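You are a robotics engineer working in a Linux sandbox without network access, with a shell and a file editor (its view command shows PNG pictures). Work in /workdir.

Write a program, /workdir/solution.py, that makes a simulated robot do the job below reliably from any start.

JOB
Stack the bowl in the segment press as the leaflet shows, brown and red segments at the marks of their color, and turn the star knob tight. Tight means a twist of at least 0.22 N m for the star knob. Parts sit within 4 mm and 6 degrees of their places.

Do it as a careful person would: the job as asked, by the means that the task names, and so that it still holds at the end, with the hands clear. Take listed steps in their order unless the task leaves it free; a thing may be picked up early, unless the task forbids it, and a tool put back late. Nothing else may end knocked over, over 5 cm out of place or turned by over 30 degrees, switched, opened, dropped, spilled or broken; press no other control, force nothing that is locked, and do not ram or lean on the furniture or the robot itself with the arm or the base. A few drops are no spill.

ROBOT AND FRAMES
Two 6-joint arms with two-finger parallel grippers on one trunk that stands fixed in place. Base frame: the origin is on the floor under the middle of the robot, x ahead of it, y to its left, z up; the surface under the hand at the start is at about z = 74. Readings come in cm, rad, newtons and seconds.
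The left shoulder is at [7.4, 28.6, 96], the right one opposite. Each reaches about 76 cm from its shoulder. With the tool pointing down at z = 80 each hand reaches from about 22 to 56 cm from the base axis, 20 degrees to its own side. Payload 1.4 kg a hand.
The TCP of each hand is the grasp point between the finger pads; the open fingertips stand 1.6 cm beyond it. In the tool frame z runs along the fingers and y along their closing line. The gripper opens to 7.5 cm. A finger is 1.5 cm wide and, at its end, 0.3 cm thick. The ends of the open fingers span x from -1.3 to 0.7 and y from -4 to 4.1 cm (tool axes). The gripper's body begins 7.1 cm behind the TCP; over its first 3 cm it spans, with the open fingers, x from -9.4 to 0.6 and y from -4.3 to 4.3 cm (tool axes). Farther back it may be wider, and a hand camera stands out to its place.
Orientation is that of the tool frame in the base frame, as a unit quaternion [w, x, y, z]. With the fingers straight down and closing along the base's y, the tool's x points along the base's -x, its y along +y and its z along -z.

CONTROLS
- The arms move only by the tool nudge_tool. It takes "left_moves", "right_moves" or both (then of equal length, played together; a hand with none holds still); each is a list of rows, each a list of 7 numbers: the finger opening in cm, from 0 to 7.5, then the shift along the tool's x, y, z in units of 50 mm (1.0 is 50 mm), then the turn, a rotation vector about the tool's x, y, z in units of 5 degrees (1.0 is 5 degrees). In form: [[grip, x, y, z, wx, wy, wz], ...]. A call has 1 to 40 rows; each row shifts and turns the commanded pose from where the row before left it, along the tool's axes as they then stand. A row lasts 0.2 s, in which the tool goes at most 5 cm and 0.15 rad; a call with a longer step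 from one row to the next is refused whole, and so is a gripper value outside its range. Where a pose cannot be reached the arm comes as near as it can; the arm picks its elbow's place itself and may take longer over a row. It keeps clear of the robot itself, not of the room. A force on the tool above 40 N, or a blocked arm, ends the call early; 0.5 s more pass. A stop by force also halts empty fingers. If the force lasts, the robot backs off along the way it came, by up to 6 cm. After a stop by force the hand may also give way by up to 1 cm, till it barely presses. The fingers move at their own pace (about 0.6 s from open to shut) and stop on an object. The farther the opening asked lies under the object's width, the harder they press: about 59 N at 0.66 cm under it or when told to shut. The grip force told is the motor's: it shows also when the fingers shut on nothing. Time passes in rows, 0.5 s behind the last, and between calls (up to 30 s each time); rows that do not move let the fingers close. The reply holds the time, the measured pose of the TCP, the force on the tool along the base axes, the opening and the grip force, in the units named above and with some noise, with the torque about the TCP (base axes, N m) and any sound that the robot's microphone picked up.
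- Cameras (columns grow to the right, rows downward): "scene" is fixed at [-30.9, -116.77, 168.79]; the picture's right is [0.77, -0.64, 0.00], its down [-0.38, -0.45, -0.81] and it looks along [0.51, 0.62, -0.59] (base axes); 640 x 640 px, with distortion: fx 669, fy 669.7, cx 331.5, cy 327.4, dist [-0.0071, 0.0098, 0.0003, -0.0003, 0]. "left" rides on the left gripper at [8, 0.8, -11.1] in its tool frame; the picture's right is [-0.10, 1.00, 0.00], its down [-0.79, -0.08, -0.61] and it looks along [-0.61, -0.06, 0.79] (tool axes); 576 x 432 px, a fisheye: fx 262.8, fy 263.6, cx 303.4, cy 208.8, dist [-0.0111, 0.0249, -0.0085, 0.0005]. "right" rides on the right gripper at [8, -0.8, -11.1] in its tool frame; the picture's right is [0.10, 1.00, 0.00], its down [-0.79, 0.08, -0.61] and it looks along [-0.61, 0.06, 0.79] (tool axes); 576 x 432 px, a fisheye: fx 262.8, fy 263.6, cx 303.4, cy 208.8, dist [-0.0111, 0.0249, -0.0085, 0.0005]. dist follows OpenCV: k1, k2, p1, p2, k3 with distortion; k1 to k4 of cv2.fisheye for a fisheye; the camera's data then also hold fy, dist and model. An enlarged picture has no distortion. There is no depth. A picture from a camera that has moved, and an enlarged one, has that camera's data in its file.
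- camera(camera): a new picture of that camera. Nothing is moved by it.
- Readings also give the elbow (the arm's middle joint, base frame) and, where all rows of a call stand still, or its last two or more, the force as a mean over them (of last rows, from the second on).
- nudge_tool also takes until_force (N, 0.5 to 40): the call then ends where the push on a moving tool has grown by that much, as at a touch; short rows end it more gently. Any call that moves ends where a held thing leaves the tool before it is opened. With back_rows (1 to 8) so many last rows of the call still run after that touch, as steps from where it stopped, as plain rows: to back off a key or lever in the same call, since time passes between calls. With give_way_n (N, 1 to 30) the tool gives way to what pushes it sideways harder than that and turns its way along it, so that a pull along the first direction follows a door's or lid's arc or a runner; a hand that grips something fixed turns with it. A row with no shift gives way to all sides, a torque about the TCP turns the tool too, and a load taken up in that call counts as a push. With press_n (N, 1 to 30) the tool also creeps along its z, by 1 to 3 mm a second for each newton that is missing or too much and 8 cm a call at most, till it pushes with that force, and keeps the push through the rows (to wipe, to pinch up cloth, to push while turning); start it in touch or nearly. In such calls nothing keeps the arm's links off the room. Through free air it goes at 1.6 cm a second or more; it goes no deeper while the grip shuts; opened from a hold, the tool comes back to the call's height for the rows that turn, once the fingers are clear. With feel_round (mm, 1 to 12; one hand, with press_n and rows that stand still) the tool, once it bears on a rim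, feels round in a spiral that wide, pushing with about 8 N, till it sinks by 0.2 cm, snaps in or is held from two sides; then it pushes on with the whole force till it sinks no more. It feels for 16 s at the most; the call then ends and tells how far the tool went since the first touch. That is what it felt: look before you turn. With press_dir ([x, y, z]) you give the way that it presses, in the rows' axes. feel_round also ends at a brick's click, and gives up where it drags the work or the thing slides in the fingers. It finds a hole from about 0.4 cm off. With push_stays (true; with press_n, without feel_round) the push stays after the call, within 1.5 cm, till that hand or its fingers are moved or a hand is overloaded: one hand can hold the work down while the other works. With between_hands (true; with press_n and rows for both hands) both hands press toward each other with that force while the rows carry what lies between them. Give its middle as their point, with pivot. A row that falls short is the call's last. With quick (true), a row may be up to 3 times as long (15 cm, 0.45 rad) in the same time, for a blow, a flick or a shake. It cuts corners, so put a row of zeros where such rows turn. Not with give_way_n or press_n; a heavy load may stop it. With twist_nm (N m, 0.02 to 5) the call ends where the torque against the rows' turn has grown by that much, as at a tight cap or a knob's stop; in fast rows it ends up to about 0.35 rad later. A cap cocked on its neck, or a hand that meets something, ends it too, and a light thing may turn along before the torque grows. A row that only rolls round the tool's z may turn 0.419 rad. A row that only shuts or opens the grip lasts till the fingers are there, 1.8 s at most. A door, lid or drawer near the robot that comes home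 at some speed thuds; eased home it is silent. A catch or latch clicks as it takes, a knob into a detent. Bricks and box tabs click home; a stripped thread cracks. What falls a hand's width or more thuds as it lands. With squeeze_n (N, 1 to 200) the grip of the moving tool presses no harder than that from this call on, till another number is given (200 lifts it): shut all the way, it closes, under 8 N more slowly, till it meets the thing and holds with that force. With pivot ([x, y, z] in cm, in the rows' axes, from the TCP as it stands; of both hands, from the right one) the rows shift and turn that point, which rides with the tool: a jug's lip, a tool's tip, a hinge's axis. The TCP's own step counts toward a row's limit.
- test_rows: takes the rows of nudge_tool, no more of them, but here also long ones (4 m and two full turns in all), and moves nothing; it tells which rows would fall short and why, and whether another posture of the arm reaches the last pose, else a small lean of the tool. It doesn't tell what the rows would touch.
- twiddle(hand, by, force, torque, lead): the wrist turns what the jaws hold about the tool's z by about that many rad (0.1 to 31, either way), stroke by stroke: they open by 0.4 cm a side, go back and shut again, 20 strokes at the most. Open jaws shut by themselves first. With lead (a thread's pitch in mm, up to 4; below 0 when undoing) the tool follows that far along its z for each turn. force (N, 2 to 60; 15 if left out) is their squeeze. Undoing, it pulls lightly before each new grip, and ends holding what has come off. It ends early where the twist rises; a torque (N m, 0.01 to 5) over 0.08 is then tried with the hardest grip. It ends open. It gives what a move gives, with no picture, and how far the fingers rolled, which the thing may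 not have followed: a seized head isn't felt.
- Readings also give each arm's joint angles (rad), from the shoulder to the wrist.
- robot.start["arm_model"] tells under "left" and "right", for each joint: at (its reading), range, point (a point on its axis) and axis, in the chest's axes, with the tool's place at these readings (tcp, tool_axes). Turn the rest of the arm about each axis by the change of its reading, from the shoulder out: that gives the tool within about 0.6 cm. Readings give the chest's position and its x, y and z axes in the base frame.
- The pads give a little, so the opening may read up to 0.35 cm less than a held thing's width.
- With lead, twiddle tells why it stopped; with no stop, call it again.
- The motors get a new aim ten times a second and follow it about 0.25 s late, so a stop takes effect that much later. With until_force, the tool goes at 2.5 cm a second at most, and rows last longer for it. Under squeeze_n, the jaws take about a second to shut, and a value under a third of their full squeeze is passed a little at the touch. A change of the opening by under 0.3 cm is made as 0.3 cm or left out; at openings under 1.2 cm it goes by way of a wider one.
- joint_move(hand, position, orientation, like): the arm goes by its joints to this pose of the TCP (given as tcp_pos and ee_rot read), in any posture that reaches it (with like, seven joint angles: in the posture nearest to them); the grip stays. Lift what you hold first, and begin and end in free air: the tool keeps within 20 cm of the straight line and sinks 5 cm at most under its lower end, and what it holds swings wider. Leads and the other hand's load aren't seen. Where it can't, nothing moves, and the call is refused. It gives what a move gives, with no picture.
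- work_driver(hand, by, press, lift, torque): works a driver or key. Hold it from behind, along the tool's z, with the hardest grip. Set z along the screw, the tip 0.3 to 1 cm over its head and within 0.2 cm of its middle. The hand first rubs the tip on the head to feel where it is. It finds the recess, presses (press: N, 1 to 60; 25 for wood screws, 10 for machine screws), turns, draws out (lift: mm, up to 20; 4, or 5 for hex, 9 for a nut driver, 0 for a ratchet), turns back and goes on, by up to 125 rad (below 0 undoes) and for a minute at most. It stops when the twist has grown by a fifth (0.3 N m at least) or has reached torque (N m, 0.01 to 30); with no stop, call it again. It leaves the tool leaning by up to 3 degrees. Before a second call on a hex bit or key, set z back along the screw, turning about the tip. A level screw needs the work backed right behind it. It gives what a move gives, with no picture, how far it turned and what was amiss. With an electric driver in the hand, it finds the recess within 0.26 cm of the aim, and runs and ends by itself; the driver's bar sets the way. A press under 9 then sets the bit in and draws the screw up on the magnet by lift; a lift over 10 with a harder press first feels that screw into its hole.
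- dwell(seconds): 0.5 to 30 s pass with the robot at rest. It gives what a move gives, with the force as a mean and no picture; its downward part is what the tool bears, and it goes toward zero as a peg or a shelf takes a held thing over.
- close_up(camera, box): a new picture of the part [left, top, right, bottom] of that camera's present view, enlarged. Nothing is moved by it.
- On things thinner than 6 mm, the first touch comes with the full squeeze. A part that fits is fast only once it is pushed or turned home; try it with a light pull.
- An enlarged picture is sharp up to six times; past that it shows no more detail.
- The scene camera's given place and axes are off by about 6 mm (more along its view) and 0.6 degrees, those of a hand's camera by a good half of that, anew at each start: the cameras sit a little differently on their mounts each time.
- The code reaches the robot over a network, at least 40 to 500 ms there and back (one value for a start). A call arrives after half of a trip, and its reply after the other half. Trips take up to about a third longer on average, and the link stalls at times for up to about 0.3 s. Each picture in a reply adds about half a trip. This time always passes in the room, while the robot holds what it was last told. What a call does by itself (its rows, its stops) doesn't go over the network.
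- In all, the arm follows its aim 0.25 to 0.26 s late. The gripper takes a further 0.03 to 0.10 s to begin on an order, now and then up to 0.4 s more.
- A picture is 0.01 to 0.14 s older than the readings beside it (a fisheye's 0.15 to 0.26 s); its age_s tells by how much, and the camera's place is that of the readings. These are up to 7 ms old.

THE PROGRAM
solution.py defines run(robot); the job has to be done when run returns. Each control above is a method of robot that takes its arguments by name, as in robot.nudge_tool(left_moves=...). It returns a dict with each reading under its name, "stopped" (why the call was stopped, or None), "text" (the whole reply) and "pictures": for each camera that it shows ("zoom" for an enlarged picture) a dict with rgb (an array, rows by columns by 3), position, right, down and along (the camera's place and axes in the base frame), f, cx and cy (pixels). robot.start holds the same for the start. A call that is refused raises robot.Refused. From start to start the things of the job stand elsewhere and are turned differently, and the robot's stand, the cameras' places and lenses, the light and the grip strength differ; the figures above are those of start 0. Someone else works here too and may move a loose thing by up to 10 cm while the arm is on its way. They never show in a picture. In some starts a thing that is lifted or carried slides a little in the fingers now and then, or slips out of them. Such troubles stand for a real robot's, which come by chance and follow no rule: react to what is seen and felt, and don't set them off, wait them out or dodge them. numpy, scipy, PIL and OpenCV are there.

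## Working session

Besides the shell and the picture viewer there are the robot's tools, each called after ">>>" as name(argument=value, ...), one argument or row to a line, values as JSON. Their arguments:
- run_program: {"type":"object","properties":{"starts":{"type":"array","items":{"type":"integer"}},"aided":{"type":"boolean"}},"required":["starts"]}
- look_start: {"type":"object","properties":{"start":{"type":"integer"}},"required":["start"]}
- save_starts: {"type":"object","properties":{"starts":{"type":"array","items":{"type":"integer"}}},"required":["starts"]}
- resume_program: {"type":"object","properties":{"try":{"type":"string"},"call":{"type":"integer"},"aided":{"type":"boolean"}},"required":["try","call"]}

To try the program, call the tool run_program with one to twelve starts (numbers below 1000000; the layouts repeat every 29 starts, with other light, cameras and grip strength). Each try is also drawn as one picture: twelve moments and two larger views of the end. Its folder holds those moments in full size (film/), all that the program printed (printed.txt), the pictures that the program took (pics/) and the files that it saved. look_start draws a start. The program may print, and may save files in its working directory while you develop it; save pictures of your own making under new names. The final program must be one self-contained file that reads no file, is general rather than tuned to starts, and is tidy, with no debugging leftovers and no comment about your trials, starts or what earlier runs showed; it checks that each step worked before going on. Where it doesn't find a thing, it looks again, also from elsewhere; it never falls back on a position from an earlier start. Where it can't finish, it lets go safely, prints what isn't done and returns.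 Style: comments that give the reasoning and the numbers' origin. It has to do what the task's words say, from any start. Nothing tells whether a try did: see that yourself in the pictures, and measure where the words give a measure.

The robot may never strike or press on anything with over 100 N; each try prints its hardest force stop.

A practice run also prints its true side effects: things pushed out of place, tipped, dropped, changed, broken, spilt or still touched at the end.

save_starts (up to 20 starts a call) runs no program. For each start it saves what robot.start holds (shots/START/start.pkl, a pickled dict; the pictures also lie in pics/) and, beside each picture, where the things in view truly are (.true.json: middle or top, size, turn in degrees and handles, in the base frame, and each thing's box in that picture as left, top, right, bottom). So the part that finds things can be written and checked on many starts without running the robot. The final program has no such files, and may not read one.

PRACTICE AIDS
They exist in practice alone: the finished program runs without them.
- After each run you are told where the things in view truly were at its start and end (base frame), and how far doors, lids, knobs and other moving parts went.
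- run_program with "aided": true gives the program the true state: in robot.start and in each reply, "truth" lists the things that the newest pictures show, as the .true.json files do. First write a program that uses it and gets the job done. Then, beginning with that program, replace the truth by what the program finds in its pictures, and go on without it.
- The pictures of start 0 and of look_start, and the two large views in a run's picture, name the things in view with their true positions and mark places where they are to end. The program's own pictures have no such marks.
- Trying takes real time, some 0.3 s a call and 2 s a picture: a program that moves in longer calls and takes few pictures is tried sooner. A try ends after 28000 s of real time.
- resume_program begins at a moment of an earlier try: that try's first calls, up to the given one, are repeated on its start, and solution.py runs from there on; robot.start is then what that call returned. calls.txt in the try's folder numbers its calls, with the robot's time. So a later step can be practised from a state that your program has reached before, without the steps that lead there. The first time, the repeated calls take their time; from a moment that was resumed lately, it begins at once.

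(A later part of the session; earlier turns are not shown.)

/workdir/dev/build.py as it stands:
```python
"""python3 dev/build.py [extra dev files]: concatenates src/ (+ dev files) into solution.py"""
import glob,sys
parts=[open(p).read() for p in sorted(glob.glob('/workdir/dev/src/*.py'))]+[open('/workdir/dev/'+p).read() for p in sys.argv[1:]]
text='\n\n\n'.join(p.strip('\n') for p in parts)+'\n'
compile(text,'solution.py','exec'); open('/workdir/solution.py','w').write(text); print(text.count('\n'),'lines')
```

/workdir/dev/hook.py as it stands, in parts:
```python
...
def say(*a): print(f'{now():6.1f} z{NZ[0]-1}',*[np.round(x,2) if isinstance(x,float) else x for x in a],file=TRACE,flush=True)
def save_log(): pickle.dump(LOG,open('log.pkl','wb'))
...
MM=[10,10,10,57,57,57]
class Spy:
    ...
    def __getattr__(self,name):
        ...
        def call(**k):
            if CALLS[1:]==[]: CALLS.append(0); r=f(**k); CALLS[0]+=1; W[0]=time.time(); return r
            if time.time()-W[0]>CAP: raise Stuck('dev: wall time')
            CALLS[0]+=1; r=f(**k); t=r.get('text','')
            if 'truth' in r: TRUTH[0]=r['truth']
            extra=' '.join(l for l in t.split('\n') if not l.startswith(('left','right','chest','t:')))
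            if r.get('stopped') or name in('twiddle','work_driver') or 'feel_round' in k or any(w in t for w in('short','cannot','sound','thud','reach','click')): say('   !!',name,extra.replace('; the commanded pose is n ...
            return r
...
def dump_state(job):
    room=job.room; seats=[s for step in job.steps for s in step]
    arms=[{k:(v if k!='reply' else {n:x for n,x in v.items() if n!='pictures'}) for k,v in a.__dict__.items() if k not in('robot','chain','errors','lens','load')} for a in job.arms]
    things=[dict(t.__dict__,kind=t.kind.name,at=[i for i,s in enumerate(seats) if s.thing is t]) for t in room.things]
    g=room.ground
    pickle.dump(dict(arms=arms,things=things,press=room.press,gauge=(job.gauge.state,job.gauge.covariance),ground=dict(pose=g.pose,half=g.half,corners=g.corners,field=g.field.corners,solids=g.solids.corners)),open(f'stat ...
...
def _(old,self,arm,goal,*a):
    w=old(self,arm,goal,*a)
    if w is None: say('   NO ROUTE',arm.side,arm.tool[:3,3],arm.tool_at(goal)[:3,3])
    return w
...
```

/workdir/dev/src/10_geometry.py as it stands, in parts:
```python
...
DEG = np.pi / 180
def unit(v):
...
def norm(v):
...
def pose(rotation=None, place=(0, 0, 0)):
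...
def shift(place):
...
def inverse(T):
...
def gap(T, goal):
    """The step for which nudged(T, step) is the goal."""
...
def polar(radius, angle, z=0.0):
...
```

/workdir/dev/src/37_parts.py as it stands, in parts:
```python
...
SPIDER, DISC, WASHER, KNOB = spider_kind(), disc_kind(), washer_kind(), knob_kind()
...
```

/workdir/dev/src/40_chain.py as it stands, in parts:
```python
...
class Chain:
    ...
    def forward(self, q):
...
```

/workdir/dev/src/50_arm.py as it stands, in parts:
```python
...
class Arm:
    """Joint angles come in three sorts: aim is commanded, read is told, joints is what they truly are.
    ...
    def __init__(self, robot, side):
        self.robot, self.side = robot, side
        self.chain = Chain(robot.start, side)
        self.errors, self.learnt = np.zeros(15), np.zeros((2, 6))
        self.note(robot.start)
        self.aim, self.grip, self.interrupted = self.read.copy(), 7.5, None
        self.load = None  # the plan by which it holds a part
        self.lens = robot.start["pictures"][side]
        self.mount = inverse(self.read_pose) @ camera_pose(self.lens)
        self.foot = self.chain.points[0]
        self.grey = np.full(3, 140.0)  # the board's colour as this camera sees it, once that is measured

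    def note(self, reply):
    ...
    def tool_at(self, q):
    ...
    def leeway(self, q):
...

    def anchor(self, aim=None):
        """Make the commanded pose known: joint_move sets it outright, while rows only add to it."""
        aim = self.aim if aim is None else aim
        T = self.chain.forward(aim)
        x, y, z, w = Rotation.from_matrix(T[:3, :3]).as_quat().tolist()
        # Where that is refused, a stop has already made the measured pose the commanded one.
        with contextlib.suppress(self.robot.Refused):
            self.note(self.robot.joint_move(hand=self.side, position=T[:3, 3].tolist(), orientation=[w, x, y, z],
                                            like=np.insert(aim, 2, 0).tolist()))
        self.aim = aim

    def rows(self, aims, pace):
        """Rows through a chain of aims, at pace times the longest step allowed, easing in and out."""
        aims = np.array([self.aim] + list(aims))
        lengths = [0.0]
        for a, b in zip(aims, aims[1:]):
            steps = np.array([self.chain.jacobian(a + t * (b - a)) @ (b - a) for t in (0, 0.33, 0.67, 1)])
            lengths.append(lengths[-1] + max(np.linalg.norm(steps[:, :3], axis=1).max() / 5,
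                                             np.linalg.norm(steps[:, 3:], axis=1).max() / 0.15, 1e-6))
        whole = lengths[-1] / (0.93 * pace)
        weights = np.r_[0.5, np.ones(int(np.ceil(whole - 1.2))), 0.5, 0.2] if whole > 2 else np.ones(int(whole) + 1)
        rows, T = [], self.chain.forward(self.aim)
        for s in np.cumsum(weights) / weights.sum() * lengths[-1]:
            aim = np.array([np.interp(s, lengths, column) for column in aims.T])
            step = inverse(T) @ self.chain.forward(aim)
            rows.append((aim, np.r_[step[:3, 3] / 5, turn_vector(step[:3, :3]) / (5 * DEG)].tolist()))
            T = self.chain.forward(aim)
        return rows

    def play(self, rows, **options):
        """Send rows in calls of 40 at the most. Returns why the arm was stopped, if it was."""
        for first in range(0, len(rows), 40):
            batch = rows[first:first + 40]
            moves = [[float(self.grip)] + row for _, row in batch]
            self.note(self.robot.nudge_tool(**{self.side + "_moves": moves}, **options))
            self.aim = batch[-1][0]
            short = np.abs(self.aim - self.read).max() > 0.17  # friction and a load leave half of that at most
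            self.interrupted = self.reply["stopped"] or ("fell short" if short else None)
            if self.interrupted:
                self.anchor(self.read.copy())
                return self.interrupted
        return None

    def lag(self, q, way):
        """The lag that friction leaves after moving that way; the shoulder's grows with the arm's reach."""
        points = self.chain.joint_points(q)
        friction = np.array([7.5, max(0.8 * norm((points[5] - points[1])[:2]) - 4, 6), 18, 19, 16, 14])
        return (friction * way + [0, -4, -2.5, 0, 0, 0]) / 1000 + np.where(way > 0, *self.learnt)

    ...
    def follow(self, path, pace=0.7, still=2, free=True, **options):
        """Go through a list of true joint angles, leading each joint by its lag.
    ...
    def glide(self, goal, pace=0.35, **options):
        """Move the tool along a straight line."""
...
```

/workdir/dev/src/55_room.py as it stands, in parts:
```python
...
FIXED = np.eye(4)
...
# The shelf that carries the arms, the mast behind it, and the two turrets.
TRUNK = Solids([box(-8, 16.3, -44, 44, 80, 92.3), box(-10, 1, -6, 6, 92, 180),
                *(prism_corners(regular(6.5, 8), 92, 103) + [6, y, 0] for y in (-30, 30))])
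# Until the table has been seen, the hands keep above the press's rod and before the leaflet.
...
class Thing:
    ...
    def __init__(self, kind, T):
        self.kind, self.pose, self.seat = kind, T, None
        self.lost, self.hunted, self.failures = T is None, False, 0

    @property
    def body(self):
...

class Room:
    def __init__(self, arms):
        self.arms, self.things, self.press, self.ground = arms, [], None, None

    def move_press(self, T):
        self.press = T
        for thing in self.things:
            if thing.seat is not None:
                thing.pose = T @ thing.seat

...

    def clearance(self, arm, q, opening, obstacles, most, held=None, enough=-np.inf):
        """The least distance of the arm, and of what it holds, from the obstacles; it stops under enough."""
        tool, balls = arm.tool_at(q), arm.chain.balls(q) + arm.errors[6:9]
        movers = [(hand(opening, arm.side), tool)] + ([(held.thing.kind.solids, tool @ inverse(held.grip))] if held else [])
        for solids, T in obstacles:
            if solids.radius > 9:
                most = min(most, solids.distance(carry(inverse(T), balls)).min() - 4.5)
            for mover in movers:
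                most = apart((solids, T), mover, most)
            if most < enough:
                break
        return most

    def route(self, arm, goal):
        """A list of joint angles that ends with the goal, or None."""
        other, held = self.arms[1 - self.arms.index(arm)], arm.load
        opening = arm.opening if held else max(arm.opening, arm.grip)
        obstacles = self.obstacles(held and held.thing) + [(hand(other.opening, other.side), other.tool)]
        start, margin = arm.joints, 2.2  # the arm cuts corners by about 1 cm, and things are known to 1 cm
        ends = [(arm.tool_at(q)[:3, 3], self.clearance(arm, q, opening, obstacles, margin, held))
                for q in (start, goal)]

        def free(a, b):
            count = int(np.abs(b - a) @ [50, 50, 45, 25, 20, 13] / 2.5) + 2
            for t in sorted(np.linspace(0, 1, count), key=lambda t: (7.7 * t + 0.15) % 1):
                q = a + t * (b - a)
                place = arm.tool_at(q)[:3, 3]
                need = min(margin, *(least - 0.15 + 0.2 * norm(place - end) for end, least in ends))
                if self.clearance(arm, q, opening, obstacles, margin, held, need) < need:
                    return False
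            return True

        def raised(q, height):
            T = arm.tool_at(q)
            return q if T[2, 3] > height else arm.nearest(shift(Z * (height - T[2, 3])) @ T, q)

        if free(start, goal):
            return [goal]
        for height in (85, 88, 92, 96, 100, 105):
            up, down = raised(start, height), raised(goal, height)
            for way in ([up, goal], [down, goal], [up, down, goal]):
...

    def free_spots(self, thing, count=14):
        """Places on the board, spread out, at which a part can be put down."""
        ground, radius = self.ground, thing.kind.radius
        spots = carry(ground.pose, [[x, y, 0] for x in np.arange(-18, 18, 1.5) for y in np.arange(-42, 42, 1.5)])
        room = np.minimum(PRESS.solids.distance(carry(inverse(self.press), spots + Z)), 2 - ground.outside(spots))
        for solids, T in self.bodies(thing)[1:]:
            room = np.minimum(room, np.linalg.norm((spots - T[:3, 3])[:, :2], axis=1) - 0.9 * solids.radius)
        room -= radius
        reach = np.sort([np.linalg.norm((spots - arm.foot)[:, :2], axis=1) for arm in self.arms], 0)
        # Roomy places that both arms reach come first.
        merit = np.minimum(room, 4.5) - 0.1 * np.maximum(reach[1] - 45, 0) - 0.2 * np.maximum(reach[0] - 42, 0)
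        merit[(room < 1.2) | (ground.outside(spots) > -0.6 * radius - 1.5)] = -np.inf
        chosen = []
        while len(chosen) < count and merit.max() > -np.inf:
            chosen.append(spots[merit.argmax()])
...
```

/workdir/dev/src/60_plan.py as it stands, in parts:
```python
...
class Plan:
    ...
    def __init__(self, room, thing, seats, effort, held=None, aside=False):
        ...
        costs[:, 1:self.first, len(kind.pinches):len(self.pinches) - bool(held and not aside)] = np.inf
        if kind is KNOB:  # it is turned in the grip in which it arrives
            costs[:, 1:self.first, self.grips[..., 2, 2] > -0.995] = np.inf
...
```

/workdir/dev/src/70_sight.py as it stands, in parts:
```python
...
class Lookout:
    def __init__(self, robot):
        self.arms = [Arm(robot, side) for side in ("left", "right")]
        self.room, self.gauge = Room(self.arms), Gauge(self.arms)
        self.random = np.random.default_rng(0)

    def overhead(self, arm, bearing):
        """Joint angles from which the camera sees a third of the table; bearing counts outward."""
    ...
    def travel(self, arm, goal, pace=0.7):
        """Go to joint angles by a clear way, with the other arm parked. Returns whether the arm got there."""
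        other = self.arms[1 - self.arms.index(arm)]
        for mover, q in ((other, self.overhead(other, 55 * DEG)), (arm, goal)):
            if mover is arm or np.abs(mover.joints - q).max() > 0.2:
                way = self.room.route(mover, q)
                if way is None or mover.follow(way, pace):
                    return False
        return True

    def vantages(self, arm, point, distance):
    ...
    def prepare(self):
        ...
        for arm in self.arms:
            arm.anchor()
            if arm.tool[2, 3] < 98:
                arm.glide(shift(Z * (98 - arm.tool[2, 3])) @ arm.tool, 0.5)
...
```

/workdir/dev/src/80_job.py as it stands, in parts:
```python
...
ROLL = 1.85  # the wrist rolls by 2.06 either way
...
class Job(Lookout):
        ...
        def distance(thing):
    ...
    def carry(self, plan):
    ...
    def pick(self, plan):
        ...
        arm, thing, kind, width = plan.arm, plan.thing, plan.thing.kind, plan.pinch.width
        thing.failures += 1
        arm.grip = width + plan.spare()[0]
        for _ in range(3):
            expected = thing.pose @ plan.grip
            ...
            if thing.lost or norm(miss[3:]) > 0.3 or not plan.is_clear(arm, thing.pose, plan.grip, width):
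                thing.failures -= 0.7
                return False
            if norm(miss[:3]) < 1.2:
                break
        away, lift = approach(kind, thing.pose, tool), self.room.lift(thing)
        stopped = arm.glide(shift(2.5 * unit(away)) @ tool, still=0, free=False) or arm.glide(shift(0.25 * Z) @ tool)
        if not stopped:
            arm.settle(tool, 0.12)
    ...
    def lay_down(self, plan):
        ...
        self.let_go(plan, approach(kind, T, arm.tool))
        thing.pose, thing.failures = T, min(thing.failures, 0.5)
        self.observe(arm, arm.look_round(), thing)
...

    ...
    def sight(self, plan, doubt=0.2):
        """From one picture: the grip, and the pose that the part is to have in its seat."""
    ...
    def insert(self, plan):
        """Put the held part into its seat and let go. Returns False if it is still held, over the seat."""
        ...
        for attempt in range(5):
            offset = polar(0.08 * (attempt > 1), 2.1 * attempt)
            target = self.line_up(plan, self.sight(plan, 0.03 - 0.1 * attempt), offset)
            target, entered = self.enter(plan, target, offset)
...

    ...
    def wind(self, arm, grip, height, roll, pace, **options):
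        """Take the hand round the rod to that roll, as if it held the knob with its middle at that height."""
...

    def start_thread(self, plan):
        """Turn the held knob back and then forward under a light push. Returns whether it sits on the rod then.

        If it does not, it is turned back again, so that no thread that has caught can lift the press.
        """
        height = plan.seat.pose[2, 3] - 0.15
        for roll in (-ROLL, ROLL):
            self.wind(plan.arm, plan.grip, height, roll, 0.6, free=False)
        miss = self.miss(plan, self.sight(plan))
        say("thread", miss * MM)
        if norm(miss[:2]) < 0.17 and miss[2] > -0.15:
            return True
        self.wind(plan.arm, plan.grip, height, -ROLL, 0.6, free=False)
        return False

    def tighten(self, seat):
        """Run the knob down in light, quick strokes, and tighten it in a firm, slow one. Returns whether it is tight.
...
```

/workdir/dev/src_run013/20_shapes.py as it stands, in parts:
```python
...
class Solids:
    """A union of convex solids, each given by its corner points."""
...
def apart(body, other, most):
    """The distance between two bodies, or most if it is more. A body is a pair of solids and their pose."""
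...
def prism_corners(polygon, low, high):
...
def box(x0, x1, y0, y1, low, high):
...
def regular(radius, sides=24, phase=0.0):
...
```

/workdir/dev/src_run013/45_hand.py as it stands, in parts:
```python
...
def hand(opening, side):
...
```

View /tmp/a.png

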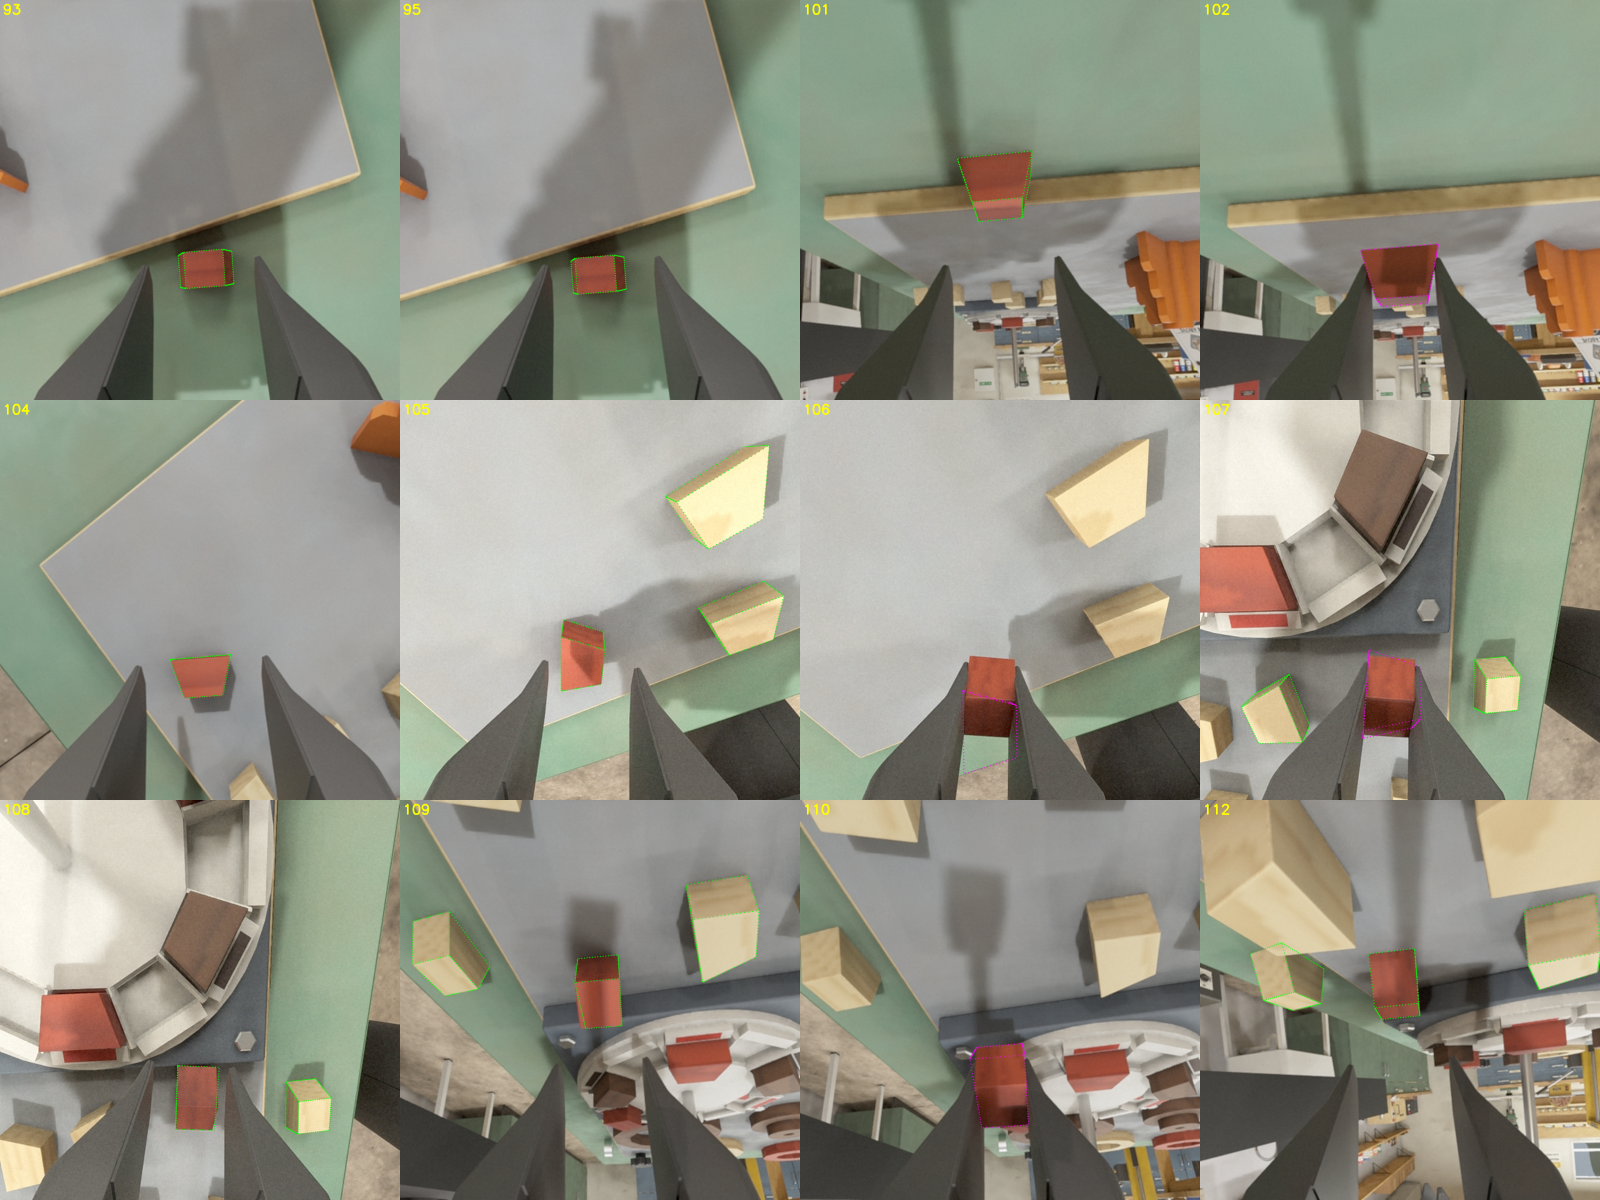

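```bash
cd /workdir/runs; for f in 01[2-7]_start*/trace.txt; do grep -vE "  step|gate|level" $f | grep -A4 -E "PLAN.*segment.*pinch ([2-9]|1[0-9])" | grep -E "PLAN.*pinch ([2-9]|1[0-9])|SLIP|FAILED|held" | sed "s|^|${f:0:12} |" | cut -c1-150; done | head -70
```

```text
013_start2/t  417.9 z95 PLAN [call 263] padauk segment [42.2 25.7 75. ] t90 lean 35 pinch 2 left -> [31.8  5.3] t20 effort 1 lean 35 cost 43 cpu 28 wa
013_start2/t  438.9 z97    held 0.97 133 [ 0.4 -0.1  0.5 -0.2  0.3 -0.1] open 3.26
013_start2/t  755.3 z178 PLAN [call 509] maple segment [24.   2.8 75.6] t89 lean 31 pinch 2 right -> [33.2 -3.7] t20 effort 1 lean 40 cost 43 cpu 41 w
013_start2/t  768.0 z180    held 0.86 130 [-0.2  0.1 -0.3  0.3  0.1 -0.1] open 3.26
013_start4/t  553.0 z99 PLAN [call 271] padauk segment [24.9 17.1 75.8] t89 lean 31 pinch 2 left -> [33.2 11.8] t20 effort 1 lean 40 cost 44 cpu 35 wa
013_start4/t  577.7 z101    held 0.97 125 [-2.  -0.1  1.9  0.5  0.5 -0.2] open 3.15
017_start17/  394.4 z92 PLAN [call 242] padauk segment [39.8 25.9 75.3] t90 lean 35 pinch 2 left -> [32.7 -5.2] t20 effort 1 lean 35 cost 43 cpu 36 wa
017_start17/  414.1 z93    !! nudge_tool stopped in row 6 (left hand): the held thing left the tool
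017_start17/  417.9 z93 SLIPPED 0.0 [39.8 26.  80.3]
017_start17/  425.8 z94 PLAN [call 256] padauk segment [39.5 25.6 75.4] t90 lean 35 pinch 2 left -> [32.7 -5.2] t20 effort 1 lean 35 cost 43 cpu 37 wa
017_start17/  439.5 z95    !! nudge_tool stopped in row 5 (left hand): the held thing left the tool
017_start17/  443.1 z95 SLIPPED 0.0 [40.1 25.8 80.6]
017_start17/  451.7 z96 PLAN [call 271] padauk segment [39.1 25.4 75.5] t90 lean 35 pinch 2 left -> [32.7 -5.2] t20 effort 1 lean 35 cost 43 cpu 38 wa
017_start17/  465.8 z97    !! nudge_tool stopped in row 5 (left hand): the held thing left the tool
017_start17/  469.6 z97 SLIPPED 0.0 [39.5 25.6 80.8]
017_start17/  477.2 z98 PLAN [call 286] padauk segment [38.9 24.5 75.4] t90 lean 35 pinch 2 left -> [32.7 -5.2] t20 effort 1 lean 35 cost 43 cpu 39 wa
017_start17/  485.1 z100 PICK FAILED 5.19
017_start17/  485.1 z100 PLAN [call 292] padauk segment [39.1 24.1 75.2] t88 lean 42 pinch 2 left -> [34.4 11.3] t20 effort 1 lean 30 cost 44 cpu 40 w
017_start17/  503.1 z102    held 0.94 148 [-1.3 -0.1  1.1  0.5  0.8  0.2] open 3.24
017_start17/  589.2 z112 PLAN [call 342] padauk segment [32.3 -7.  76.7] t90 lean 45 pinch 2 left -> [32.7 -5.2] t20 effort 1 lean 25 cost 43 cpu 45 w
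017_start17/  607.1 z113 PLAN [call 353] padauk segment [32.6 -7.  76.7] t90 lean 40 pinch 2 right -> [32.7 -5.2] t20 effort 1 lean 30 cost 42 cpu 46 
017_start17/  614.6 z113 PICK FAILED 3.71
017_start17/  614.6 z113 PLAN [call 355] padauk segment [32.6 -7.  76.7] t90 lean 40 pinch 2 right -> [32.7 -5.2] t20 effort 1 lean 30 cost 42 cpu 47 
017_start17/  625.6 z113 PICK FAILED 5.23
017_start17/  625.6 z113 PLAN [call 358] padauk segment [32.6 -7.  76.7] t90 lean 40 pinch 2 right -> [32.7 -5.2] t20 effort 1 lean 30 cost 42 cpu 48 
017_start17/  628.0 z113 PICK FAILED 5.23
017_start17/  628.0 z113 PLAN [call 360] padauk segment [32.6 -7.  76.7] t90 lean 40 pinch 2 right -> [32.7 -5.2] t20 effort 1 lean 30 cost 42 cpu 49 
017_start17/  629.6 z114 PICK FAILED 5.23
017_start3/t  816.8 z183 PLAN [call 510] maple segment [20.  -3.  76.9] t1 lean 50 pinch 2 left -> [27.7 -2.1] t20 effort 1 lean 30 cost 48 cpu 76 wal
017_start3/t  832.8 z184 PICK FAILED 5.2
017_start3/t  949.7 z218 PLAN [call 599] maple segment [20.1 -3.1 76.8] t1 lean 50 pinch 2 left -> [29.2 -2.1] t20 effort 1 lean 30 cost 48 cpu 84 wal
017_start3/t  976.0 z220    held 0.87 122 [-0.4 -0.1 -1.3  1.5  0.6  0.2] open 3.54
017_start4/t  489.4 z94 PLAN [call 246] padauk segment [25.4 17.4 76. ] t89 lean 36 pinch 2 left -> [33.6 12. ] t20 effort 1 lean 35 cost 43 cpu 50 wa
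017_start4/t  504.3 z95 PICK FAILED 5.21
017_start4/t  504.3 z95 PLAN [call 249] padauk segment [24.7 16.9 75.5] t89 lean 31 pinch 2 left -> [33.6 12. ] t20 effort 1 lean 40 cost 44 cpu 50 wa
017_start4/t  507.5 z96 PICK FAILED 5.21
017_start4/t  507.5 z96 PLAN [call 251] padauk segment [24.8 16.9 75.3] t89 lean 26 pinch 2 left -> [33.6 12. ] t20 effort 1 lean 45 cost 44 cpu 51 wa
017_start4/t  523.2 z98    held 0.91 150 [-1.1 -0.1  0.9 -0.2  1.5 -0.1] open 3.12
017_start5/t  486.5 z98 PLAN [call 256] padauk segment [42.8 24.8 75.5] t90 lean 35 pinch 2 left -> [31.7  9.9] t20 effort 1 lean 35 cost 43 cpu 49 wa
017_start5/t  517.9 z100    held 0.99 117 [ 0.8  0.2 -0.7 -1.3 -0.7 -0.8] open 3.53
017_start7/t  273.4 z63 PLAN [call 158] padauk segment [38.2 72.9 76.8] t1 lean 21 pinch 2 left -> [40.6 61.6] t0 effort 1 lean 20 cost 37 cpu 36 wall
017_start7/t  291.2 z65    held 0.89 160 [-1.4 -0.6  0.4 -0.9 -0.9 -1.4] open 3.51
```

```bash
cd /workdir/dev; cp -r src src_run017
python3 - <<'E'
import re
def sub(path,a,b,n=1):
    s=open(path).read(); assert s.count(a)>=1,(path,a); open(path,'w').write(s.replace(a,b,n))
A='src/50_arm.py'
sub(A,'''        self.aim, self.grip, self.interrupted = self.read.copy(), 7.5, None
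        self.load = None  # the plan by which it holds a part
''','''        self.aim, self.grip, self.anchored, self.interrupted = self.read.copy(), 7.5, False, None
        self.other, self.load = None, None  # the other arm, and the plan by which this one holds a part
''')
s=open(A).read()
i=s.index('    def anchor('); j=s.index('    def rows(')
s=s[:i]+'''    def anchor(self):
        """Make the commanded pose known: joint_move sets it outright, while rows only add to it."""
        T = self.chain.forward(self.aim)
        x, y, z, w = Rotation.from_matrix(T[:3, :3]).as_quat().tolist()
        with contextlib.suppress(self.robot.Refused):  # then it is tried again before the next move
            self.note(self.robot.joint_move(hand=self.side, position=T[:3, 3].tolist(), orientation=[w, x, y, z],
                                            like=np.insert(self.aim, 2, 0).tolist()))
            self.anchored = True

'''+s[j:]
i=s.index('    def play('); j=s.index('    def lag(')
s=s[:i]+'''    def play(self, rows, **options):
        """Send rows in calls of 40 at the most. Returns why the arm was stopped, if it was."""
        if not self.anchored:
            self.anchor()
        for first in range(0, len(rows), 40):
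            batch = rows[first:first + 40]
            moves = [[float(self.grip)] + row for _, row in batch]
            self.note(self.robot.nudge_tool(**{self.side + "_moves": moves}, **options))
            self.aim = batch[-1][0]
            astray = np.abs(self.aim - self.read).max() > 0.17  # friction and a load leave half of that at most
            short = astray or any("short" in key for key in self.reply)
            self.interrupted = self.reply["stopped"] or ("fell short" if short else None)
            if self.interrupted:  # a stop resets the commanded poses of both arms
                self.aim, self.anchored, self.other.anchored = self.read.copy(), False, False
                self.anchor()
                return self.interrupted
        return None

'''+s[j:]
open(A,'w').write(s)
S='src/70_sight.py'
sub(S,'''        self.arms = [Arm(robot, side) for side in ("left", "right")]
''','''        self.arms = left, right = [Arm(robot, side) for side in ("left", "right")]
        left.other, right.other = right, left
''')
sub(S,'''        other = self.arms[1 - self.arms.index(arm)]
        for mover, q in ((other, self.overhead(other, 55 * DEG)), (arm, goal)):
            if mover is arm or np.abs(mover.joints - q).max() > 0.2:
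                way = self.room.route(mover, q)
                if way is None or mover.follow(way, pace):
                    return False
        return True
''','''        for mover, q in ((arm.other, self.overhead(arm.other, 55 * DEG)), (arm, goal)):
            if mover is arm or np.abs(mover.joints - q).max() > 0.2:
                way, roomy = self.room.route(mover, q)
                if way is None or mover.follow(way, pace if roomy else 0.4):
                    return False
        return True
''')
sub(S,'''            arm.anchor()
            if arm.tool''','''            if arm.tool''')
R='src/55_room.py'
sub(R,'''TRUNK = Solids([box(-8, 16.3, -44, 44, 80, 92.3), box(-10, 1, -6, 6, 92, 180),
                *(prism_corners(regular(6.5, 8), 92, 103) + [6, y, 0] for y in (-30, 30))])''',
'''TRUNK = Solids([box(-8, 16.4, -44, 44, 78, 85.8), box(-10, 1, -6, 6, 85, 180),
                *(prism_corners(regular(6.5, 8), 85, 101) + [6, y, 0] for y in (-30, 30))])''')
s=open(R).read()
i=s.index('    def clearance('); j=s.index('    def free_spots(')
s=s[:i]+'''    def clearance(self, arm, q, opening, obstacles, most, held=None, enough=-np.inf):
        """The least distance of the arm, and of what it holds, from the obstacles; it stops under enough."""
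        tool, balls, gripper = arm.tool_at(q), arm.chain.balls(q) + arm.errors[6:9], hand(opening, arm.side)
        movers = [(gripper, tool)] + ([(held.thing.kind.solids, tool @ inverse(held.grip))] if held else [])
        for solids, T in obstacles:
            if solids.radius > 9:
                most = min(most, solids.distance(carry(inverse(T), balls)).min() - 4.5)
            for mover in movers:
                most = apart((solids, T), mover, most)
            if most < enough:
                return most
        # The robot guards its body by the commanded pose, which leads the read one, and with a bulkier hand.
        return apart((TRUNK, FIXED), (gripper, arm.chain.forward(q - arm.errors[:6])), most + 1.3) - 1.3

    def route(self, arm, goal):
        """A list of joint angles that ends with the goal, or None, and whether there is room to go fast.

        The arm cuts corners by about 1 cm, and things are known to 1 cm. So it keeps 2.2 cm away where it can,
        and gains distance as it leaves a tight place; along the press's rod it cannot.
        """
        held, start = arm.load, arm.joints
        opening = arm.opening if held else max(arm.opening, arm.grip)
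        obstacles = self.obstacles(held and held.thing) + [(hand(arm.other.opening, arm.other.side), arm.other.tool)]
        ends = [(arm.tool_at(q)[:3, 3], self.clearance(arm, q, opening, obstacles, 2.2, held)) for q in (start, goal)]

        def free(a, b, margin, gain, loss):
            count = int(np.abs(b - a) @ [50, 50, 45, 25, 20, 13] / 2.5) + 2
            for t in sorted(np.linspace(0, 1, count), key=lambda t: (7.7 * t + 0.15) % 1):
                q = a + t * (b - a)
                place = arm.tool_at(q)[:3, 3]
                need = min(margin, *(least * (1 - loss) - 0.15 + gain * norm(place - end) for end, least in ends))
                if self.clearance(arm, q, opening, obstacles, margin, held, need) < need:
                    return False
            return True

        roomy, narrow, tight = (functools.partial(free, margin=margin, gain=gain, loss=loss)
                                for margin, gain, loss in ((2.2, 0.2, 0), (2.2, 0.05, 0.25), (1.0, 0.02, 0.6)))
        for finder, test in ((over, roomy), (over, narrow), (around, roomy), (around, narrow), (over, tight),
                             (around, tight)):
            way = finder(arm, start, goal, test)
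            if way:
                return way, test is roomy
        return None, False

'''+s[j:]
s=s.replace('''class Room:
''','''def raised(arm, q, height):
    T = arm.tool_at(q)
    return q if T[2, 3] > height else arm.nearest(shift(Z * (height - T[2, 3])) @ T, q)


def over(arm, start, goal, free):
    """The lowest way that goes up, across and down, if there is one."""
    if free(start, goal):
        return [goal]
    for height in (85, 88, 92, 96, 100, 105):
        up, down = raised(arm, start, height), raised(arm, goal, height)
        for way in ([up, goal], [down, goal], [up, down, goal]):
            if all(free(a, b) for a, b in zip([start] + way, way)):
                return way
    return None


def around(arm, start, goal, free):
    """A way found by growing a tree of short legs from each end until the two see each other."""
    random, trees = np.random.default_rng(0), [[[start]], [[goal]]]
    for attempt in range(240):
        tree, opposite = trees[attempt % 2], trees[1 - attempt % 2]
        way = tree[random.integers(len(tree))]
        q = way[-1] + random.normal(size=6) * [0.2, 0.15, 0.2, 0.3, 0.2, 0.5] * random.uniform(0.3, 1.5)
        q = raised(arm, q, arm.tool_at(way[-1])[2, 3])
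        if arm.leeway(q) > 0.04 and free(way[-1], q):
            tree.append(way + [q])
            nearest = min(opposite, key=lambda other_way: norm(other_way[-1] - q))
            if free(q, nearest[-1]):
                first, second = (nearest, tree[-1]) if attempt % 2 else (tree[-1], nearest)
                return first[1:] + second[::-1]
    return None


class Room:
''',1)
s=s.replace('''        self.lost, self.hunted, self.failures = T is None, False, 0
''','''        self.lost, self.hunted, self.failures = T is None, False, 0
        self.spurned = []  # the tool's poses in attempts to pick it up from where it lies
''')
open(R,'w').write(s)
P='src/60_plan.py'
sub(P,'''        if kind is KNOB:  # it is turned''','''        tools = thing.pose @ self.grips
        for T in thing.spurned:
            costs[:, 0, (np.abs(tools[..., :3, 1] @ T[:3, 1]) > 0.9) & (tools[..., :3, 2] @ T[:3, 2] > 0.9)] += 5
        if kind is KNOB:  # it is turned''')
H='hook.py'
sub(H,"if k not in('robot','chain','errors','lens','load')}","if k not in('robot','chain','errors','lens','load','other')}")
sub(H,"    if w is None: say('   NO ROUTE',arm.side,arm.tool[:3,3],arm.tool_at(goal)[:3,3])","    if not w[1]: say('   NO ROUTE' if w[0] is None else '   narrow',arm.side,arm.tool[:3,3],arm.tool_at(goal)[:3,3])")
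sub(H,"say('   !!',name,extra.","say('   !!',name,[f'{k}: {r[k]}' for k in r if 'short' in k] or '',extra.")
E
python3 t_route.py 17_5 1 | tail -3; python3 t_route.py 17_25 1 | tail -5; cat t_plan.py t_why.py
```

```text
4.9 ([array([ 0.82, -0.16,  2.27,  0.9 ,  2.16, -1.81]), array([-0.95, -0.06,  1.61,  1.38,  1.57,  0.01])], False)
0 ([array([ 0.82, -0.16,  2.27,  0.9 ,  2.16, -1.81]), array([-0.95, -0.06,  1.61,  1.38,  1.57,  0.01])], False)
3 ([array([ 0.82, -0.16,  2.27,  0.9 ,  2.16, -1.81]), array([-0.95, -0.06,  1.61,  1.38,  1.57,  0.01])], False)
9 [ 23.32 -18.91  93.94] [(np.float64(3.1), 'press'), (5.0, 'base disc'), (5.0, 'behind')]
12 [ 23.32 -18.91  96.94] [(np.float64(4.02), 'press'), (5.0, 'base disc'), (5.0, 'behind')]
4.9 ([array([ 0.69, -0.04,  2.13,  1.06,  1.57, -0.78]), array([-0.88, -0.03,  1.62,  1.34,  1.59,  0.08])], False)
0 ([array([ 0.69, -0.04,  2.13,  1.06,  1.57, -0.78]), array([-0.88, -0.03,  1.62,  1.34,  1.59,  0.08])], False)
3 ([array([ 0.69, -0.04,  2.13,  1.06,  1.57, -0.78]), array([-0.88, -0.03,  1.62,  1.34,  1.59,  0.08])], False)
from w_world import *
for r in sys.argv[1:]:
    room=world(r); line=r+': '; tp=tr=0
    for layer in layers():
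        for n in range(20):
            seats=[s for s in layer if s.thing is None]
            if not seats: break
            things=[t for t in room.things if t.seat is None and any(s.kind is t.kind for s in seats)]; t0=time.time(); best=None
            for det in range(3):
                for t in sorted(things,key=lambda t:norm(t.pose[:2,3]-room.press[:2,3])):
                    p=Plan(room,t,[s for s in seats if s.kind is t.kind],det)
                    if best is None or p.cost<best.cost: best=p
                    if det and p.cost<np.inf: break
                if best.cost<(20 if not det else np.inf): break
            tp+=time.time()-t0
            if best.cost==np.inf: line+=f' NOPLAN {things[0].kind.name} {things[0].pose[:3,3].round()}'; break
            p=best; a=p.arm; t=p.thing; tool=t.pose@p.grip; t0=time.time()
            for b in room.arms:
                if b is not a: b.read=b.aim=park(b)
            q=a.joints_for(shift(approach(t.kind,t.pose,tool))@tool); w1=room.route(a,q,p.pinch.width+1.8); a.read=a.aim=a.joints_for(shift(Z*HOVER)@tool)
            q=a.joints_for(shift(Z*(p.seat.arrival if p.seat else HOVER))@p.target@p.grip); w2=room.route(a,q,p.pinch.width,t,p.grip); a.read=a.aim=q; tr+=time.time()-t0
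            line+=f" {t.kind.name[0]}{t.kind.name.split()[-1][0]}{a.side[0].upper()}{'' if p.seat else '>'+str(p.target[:2,3].round().astype(int))}{'T' if p.effort==2 else ''}({lean(tool):.0f},{lean(p.target@p.grip):.0f}|{len(w1) if w1 else 'NOROUTE'},{len(w2) if w2 else 'NOROUTE'})"
            if p.seat: p.seat.thing=t; t.seat=p.seat.pose; t.pose=room.press@t.seat
            else:
                down,ang=t.kind.nearest_rest(p.target); R=turn_onto(p.target[:3,:3]@down,-Z)@p.target[:3,:3]; t.pose=pose(R,[*p.target[:2,3],BOARD+t.kind.drop(R)])
    print(line,f' plan {tp:.0f}s route {tr:.0f}s',flush=True)
from w_world import *
from collections import Counter
def why(r,pred,keep=lambda t:True):
    room=world(r); t=[t for t in room.things if pred(t)][0]; room.things=[x for x in room.things if x is t or keep(x)]; k=t.kind; G=grips_of(k); ob=room.obstacles(t)
    names=['board']+['press']+[x.kind.name for x in room.things if x is not t]+['table','trunk','behind']
    print(r,k.name,t.pose[:3,3],'yaw',yaw_of(t.pose)/DEG,'tilt',np.degrees(np.arccos(abs(t.pose[2,2]))),'board back',room.ground.pose[0,3]+room.ground.half[0])
    for a in room.arms:
        c=posture_costs(a,t.pose@G,HOVER,TABLE); C=Counter()
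        for st in np.argwhere(np.isfinite(c)):
            T=t.pose@G[tuple(st)]; w=k.pinches[st[0]][2]; bad=[]
            if apart((hand(w+.7,a.side),T),t.body,.2)<.1: bad.append('self')
            for h in(0,1):
                q=a.joints_for(shift(h*approach(k,t.pose,T))@T)
                if a.leeway(q)<.04: bad.append('reach'); continue
                bad+=[n for n,o in zip(names,ob) if room.clearance(a,q,w+.7,[o],1)<.08]
            C[(int(st[0]),round(lean(T)),tuple(sorted(set(bad))))]+=1
        print('  ',a.side,norm((t.pose[:3,3]-a.foot)[:2]).__round__(1),sorted(C.items()))
if __name__=='__main__':
    why('10_3',lambda t:t.kind is MAPLE and norm(t.pose[:2,3]-[20,3])<2,lambda t:False)
    why('10_8',lambda t:t.kind is SPIDER,lambda t:t.kind.radius>3)
    why('9_7',lambda t:t.kind is SPIDER,lambda t:t.kind.radius>3)
    why('10_23',lambda t:t.kind is RINGS[2],lambda t:t.kind is DISC)
```

```bash
cd /workdir/dev; python3 - <<'E'
def sub(path,a,b,n=1):
    s=open(path).read(); assert s.count(a)>=1,(path,a); open(path,'w').write(s.replace(a,b,n))
J='src/80_job.py'
sub(J,'''        thing.failures += 1
        arm.grip = width''','''        thing.failures += 1
        thing.spurned.append(thing.pose @ plan.grip)
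        arm.grip = width''')
sub(J,'''                thing.failures -= 0.7
                return False''','''                thing.failures -= 0.7
                thing.spurned.pop()
                return False''')
sub(J,'''        stopped = arm.glide(shift(2.5 * unit(away)) @ tool, still=0, free=False) or arm.glide(shift(0.25 * Z) @ tool)
''','''        stopped = arm.glide(shift(2.5 * unit(away)) @ tool, still=0, free=False) or arm.glide(shift(0.25 * Z) @ tool)
''')
sub(J,'''        thing.pose, thing.failures = T, min(thing.failures, 0.5)''','''        thing.pose, thing.failures, thing.spurned = T, min(thing.failures, 0.5), []''')
sub(J,'''            offset = polar(0.08 * (attempt > 1), 2.1 * attempt)
''','''            if kind is KNOB:  # once it is on the thread, turning it back would turn the press
                self.wind(arm, plan.grip, seat.pose[2, 3] + seat.arrival, 30 * DEG - ROLL, 1)
            offset = polar(0.08 * (attempt > 1), 2.1 * attempt)
''')
s=open(J).read()
i=s.index('    def start_thread('); j=s.index('    def tighten(')
s=s[:i]+'''    def start_thread(self, plan):
        """Turn the held knob forward under a light push. Returns whether it is then seen or felt to be on the rod."""
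        arm = plan.arm
        self.wind(arm, plan.grip, plan.seat.pose[2, 3] - 0.15, ROLL, 0.6, free=False, twist_nm=0.2)
        miss = self.miss(plan, self.sight(plan))
        say("thread", miss * MM)
        if norm(miss[:2]) < 0.17 and miss[2] > -0.15:
            return True
        before = arm.tool
        arm.glide(shift(Z * 0.8) @ before, 0.15, free=False)  # a pull of 12 N at the most
        say("pull", gap(before, arm.tool) * MM)
        return arm.tool[2, 3] < before[2, 3] + 0.4

'''+s[j:]
open(J,'w').write(s)
E
cat > opt_survey.py <<'E'
def _work(self): save_log(); dump_state(self)
Job.work=_work; Job.finish=lambda self:None; Job.undone=lambda self:[]
E
python3 build.py hook.py opt_survey.py
```

```text
2541 lines
```

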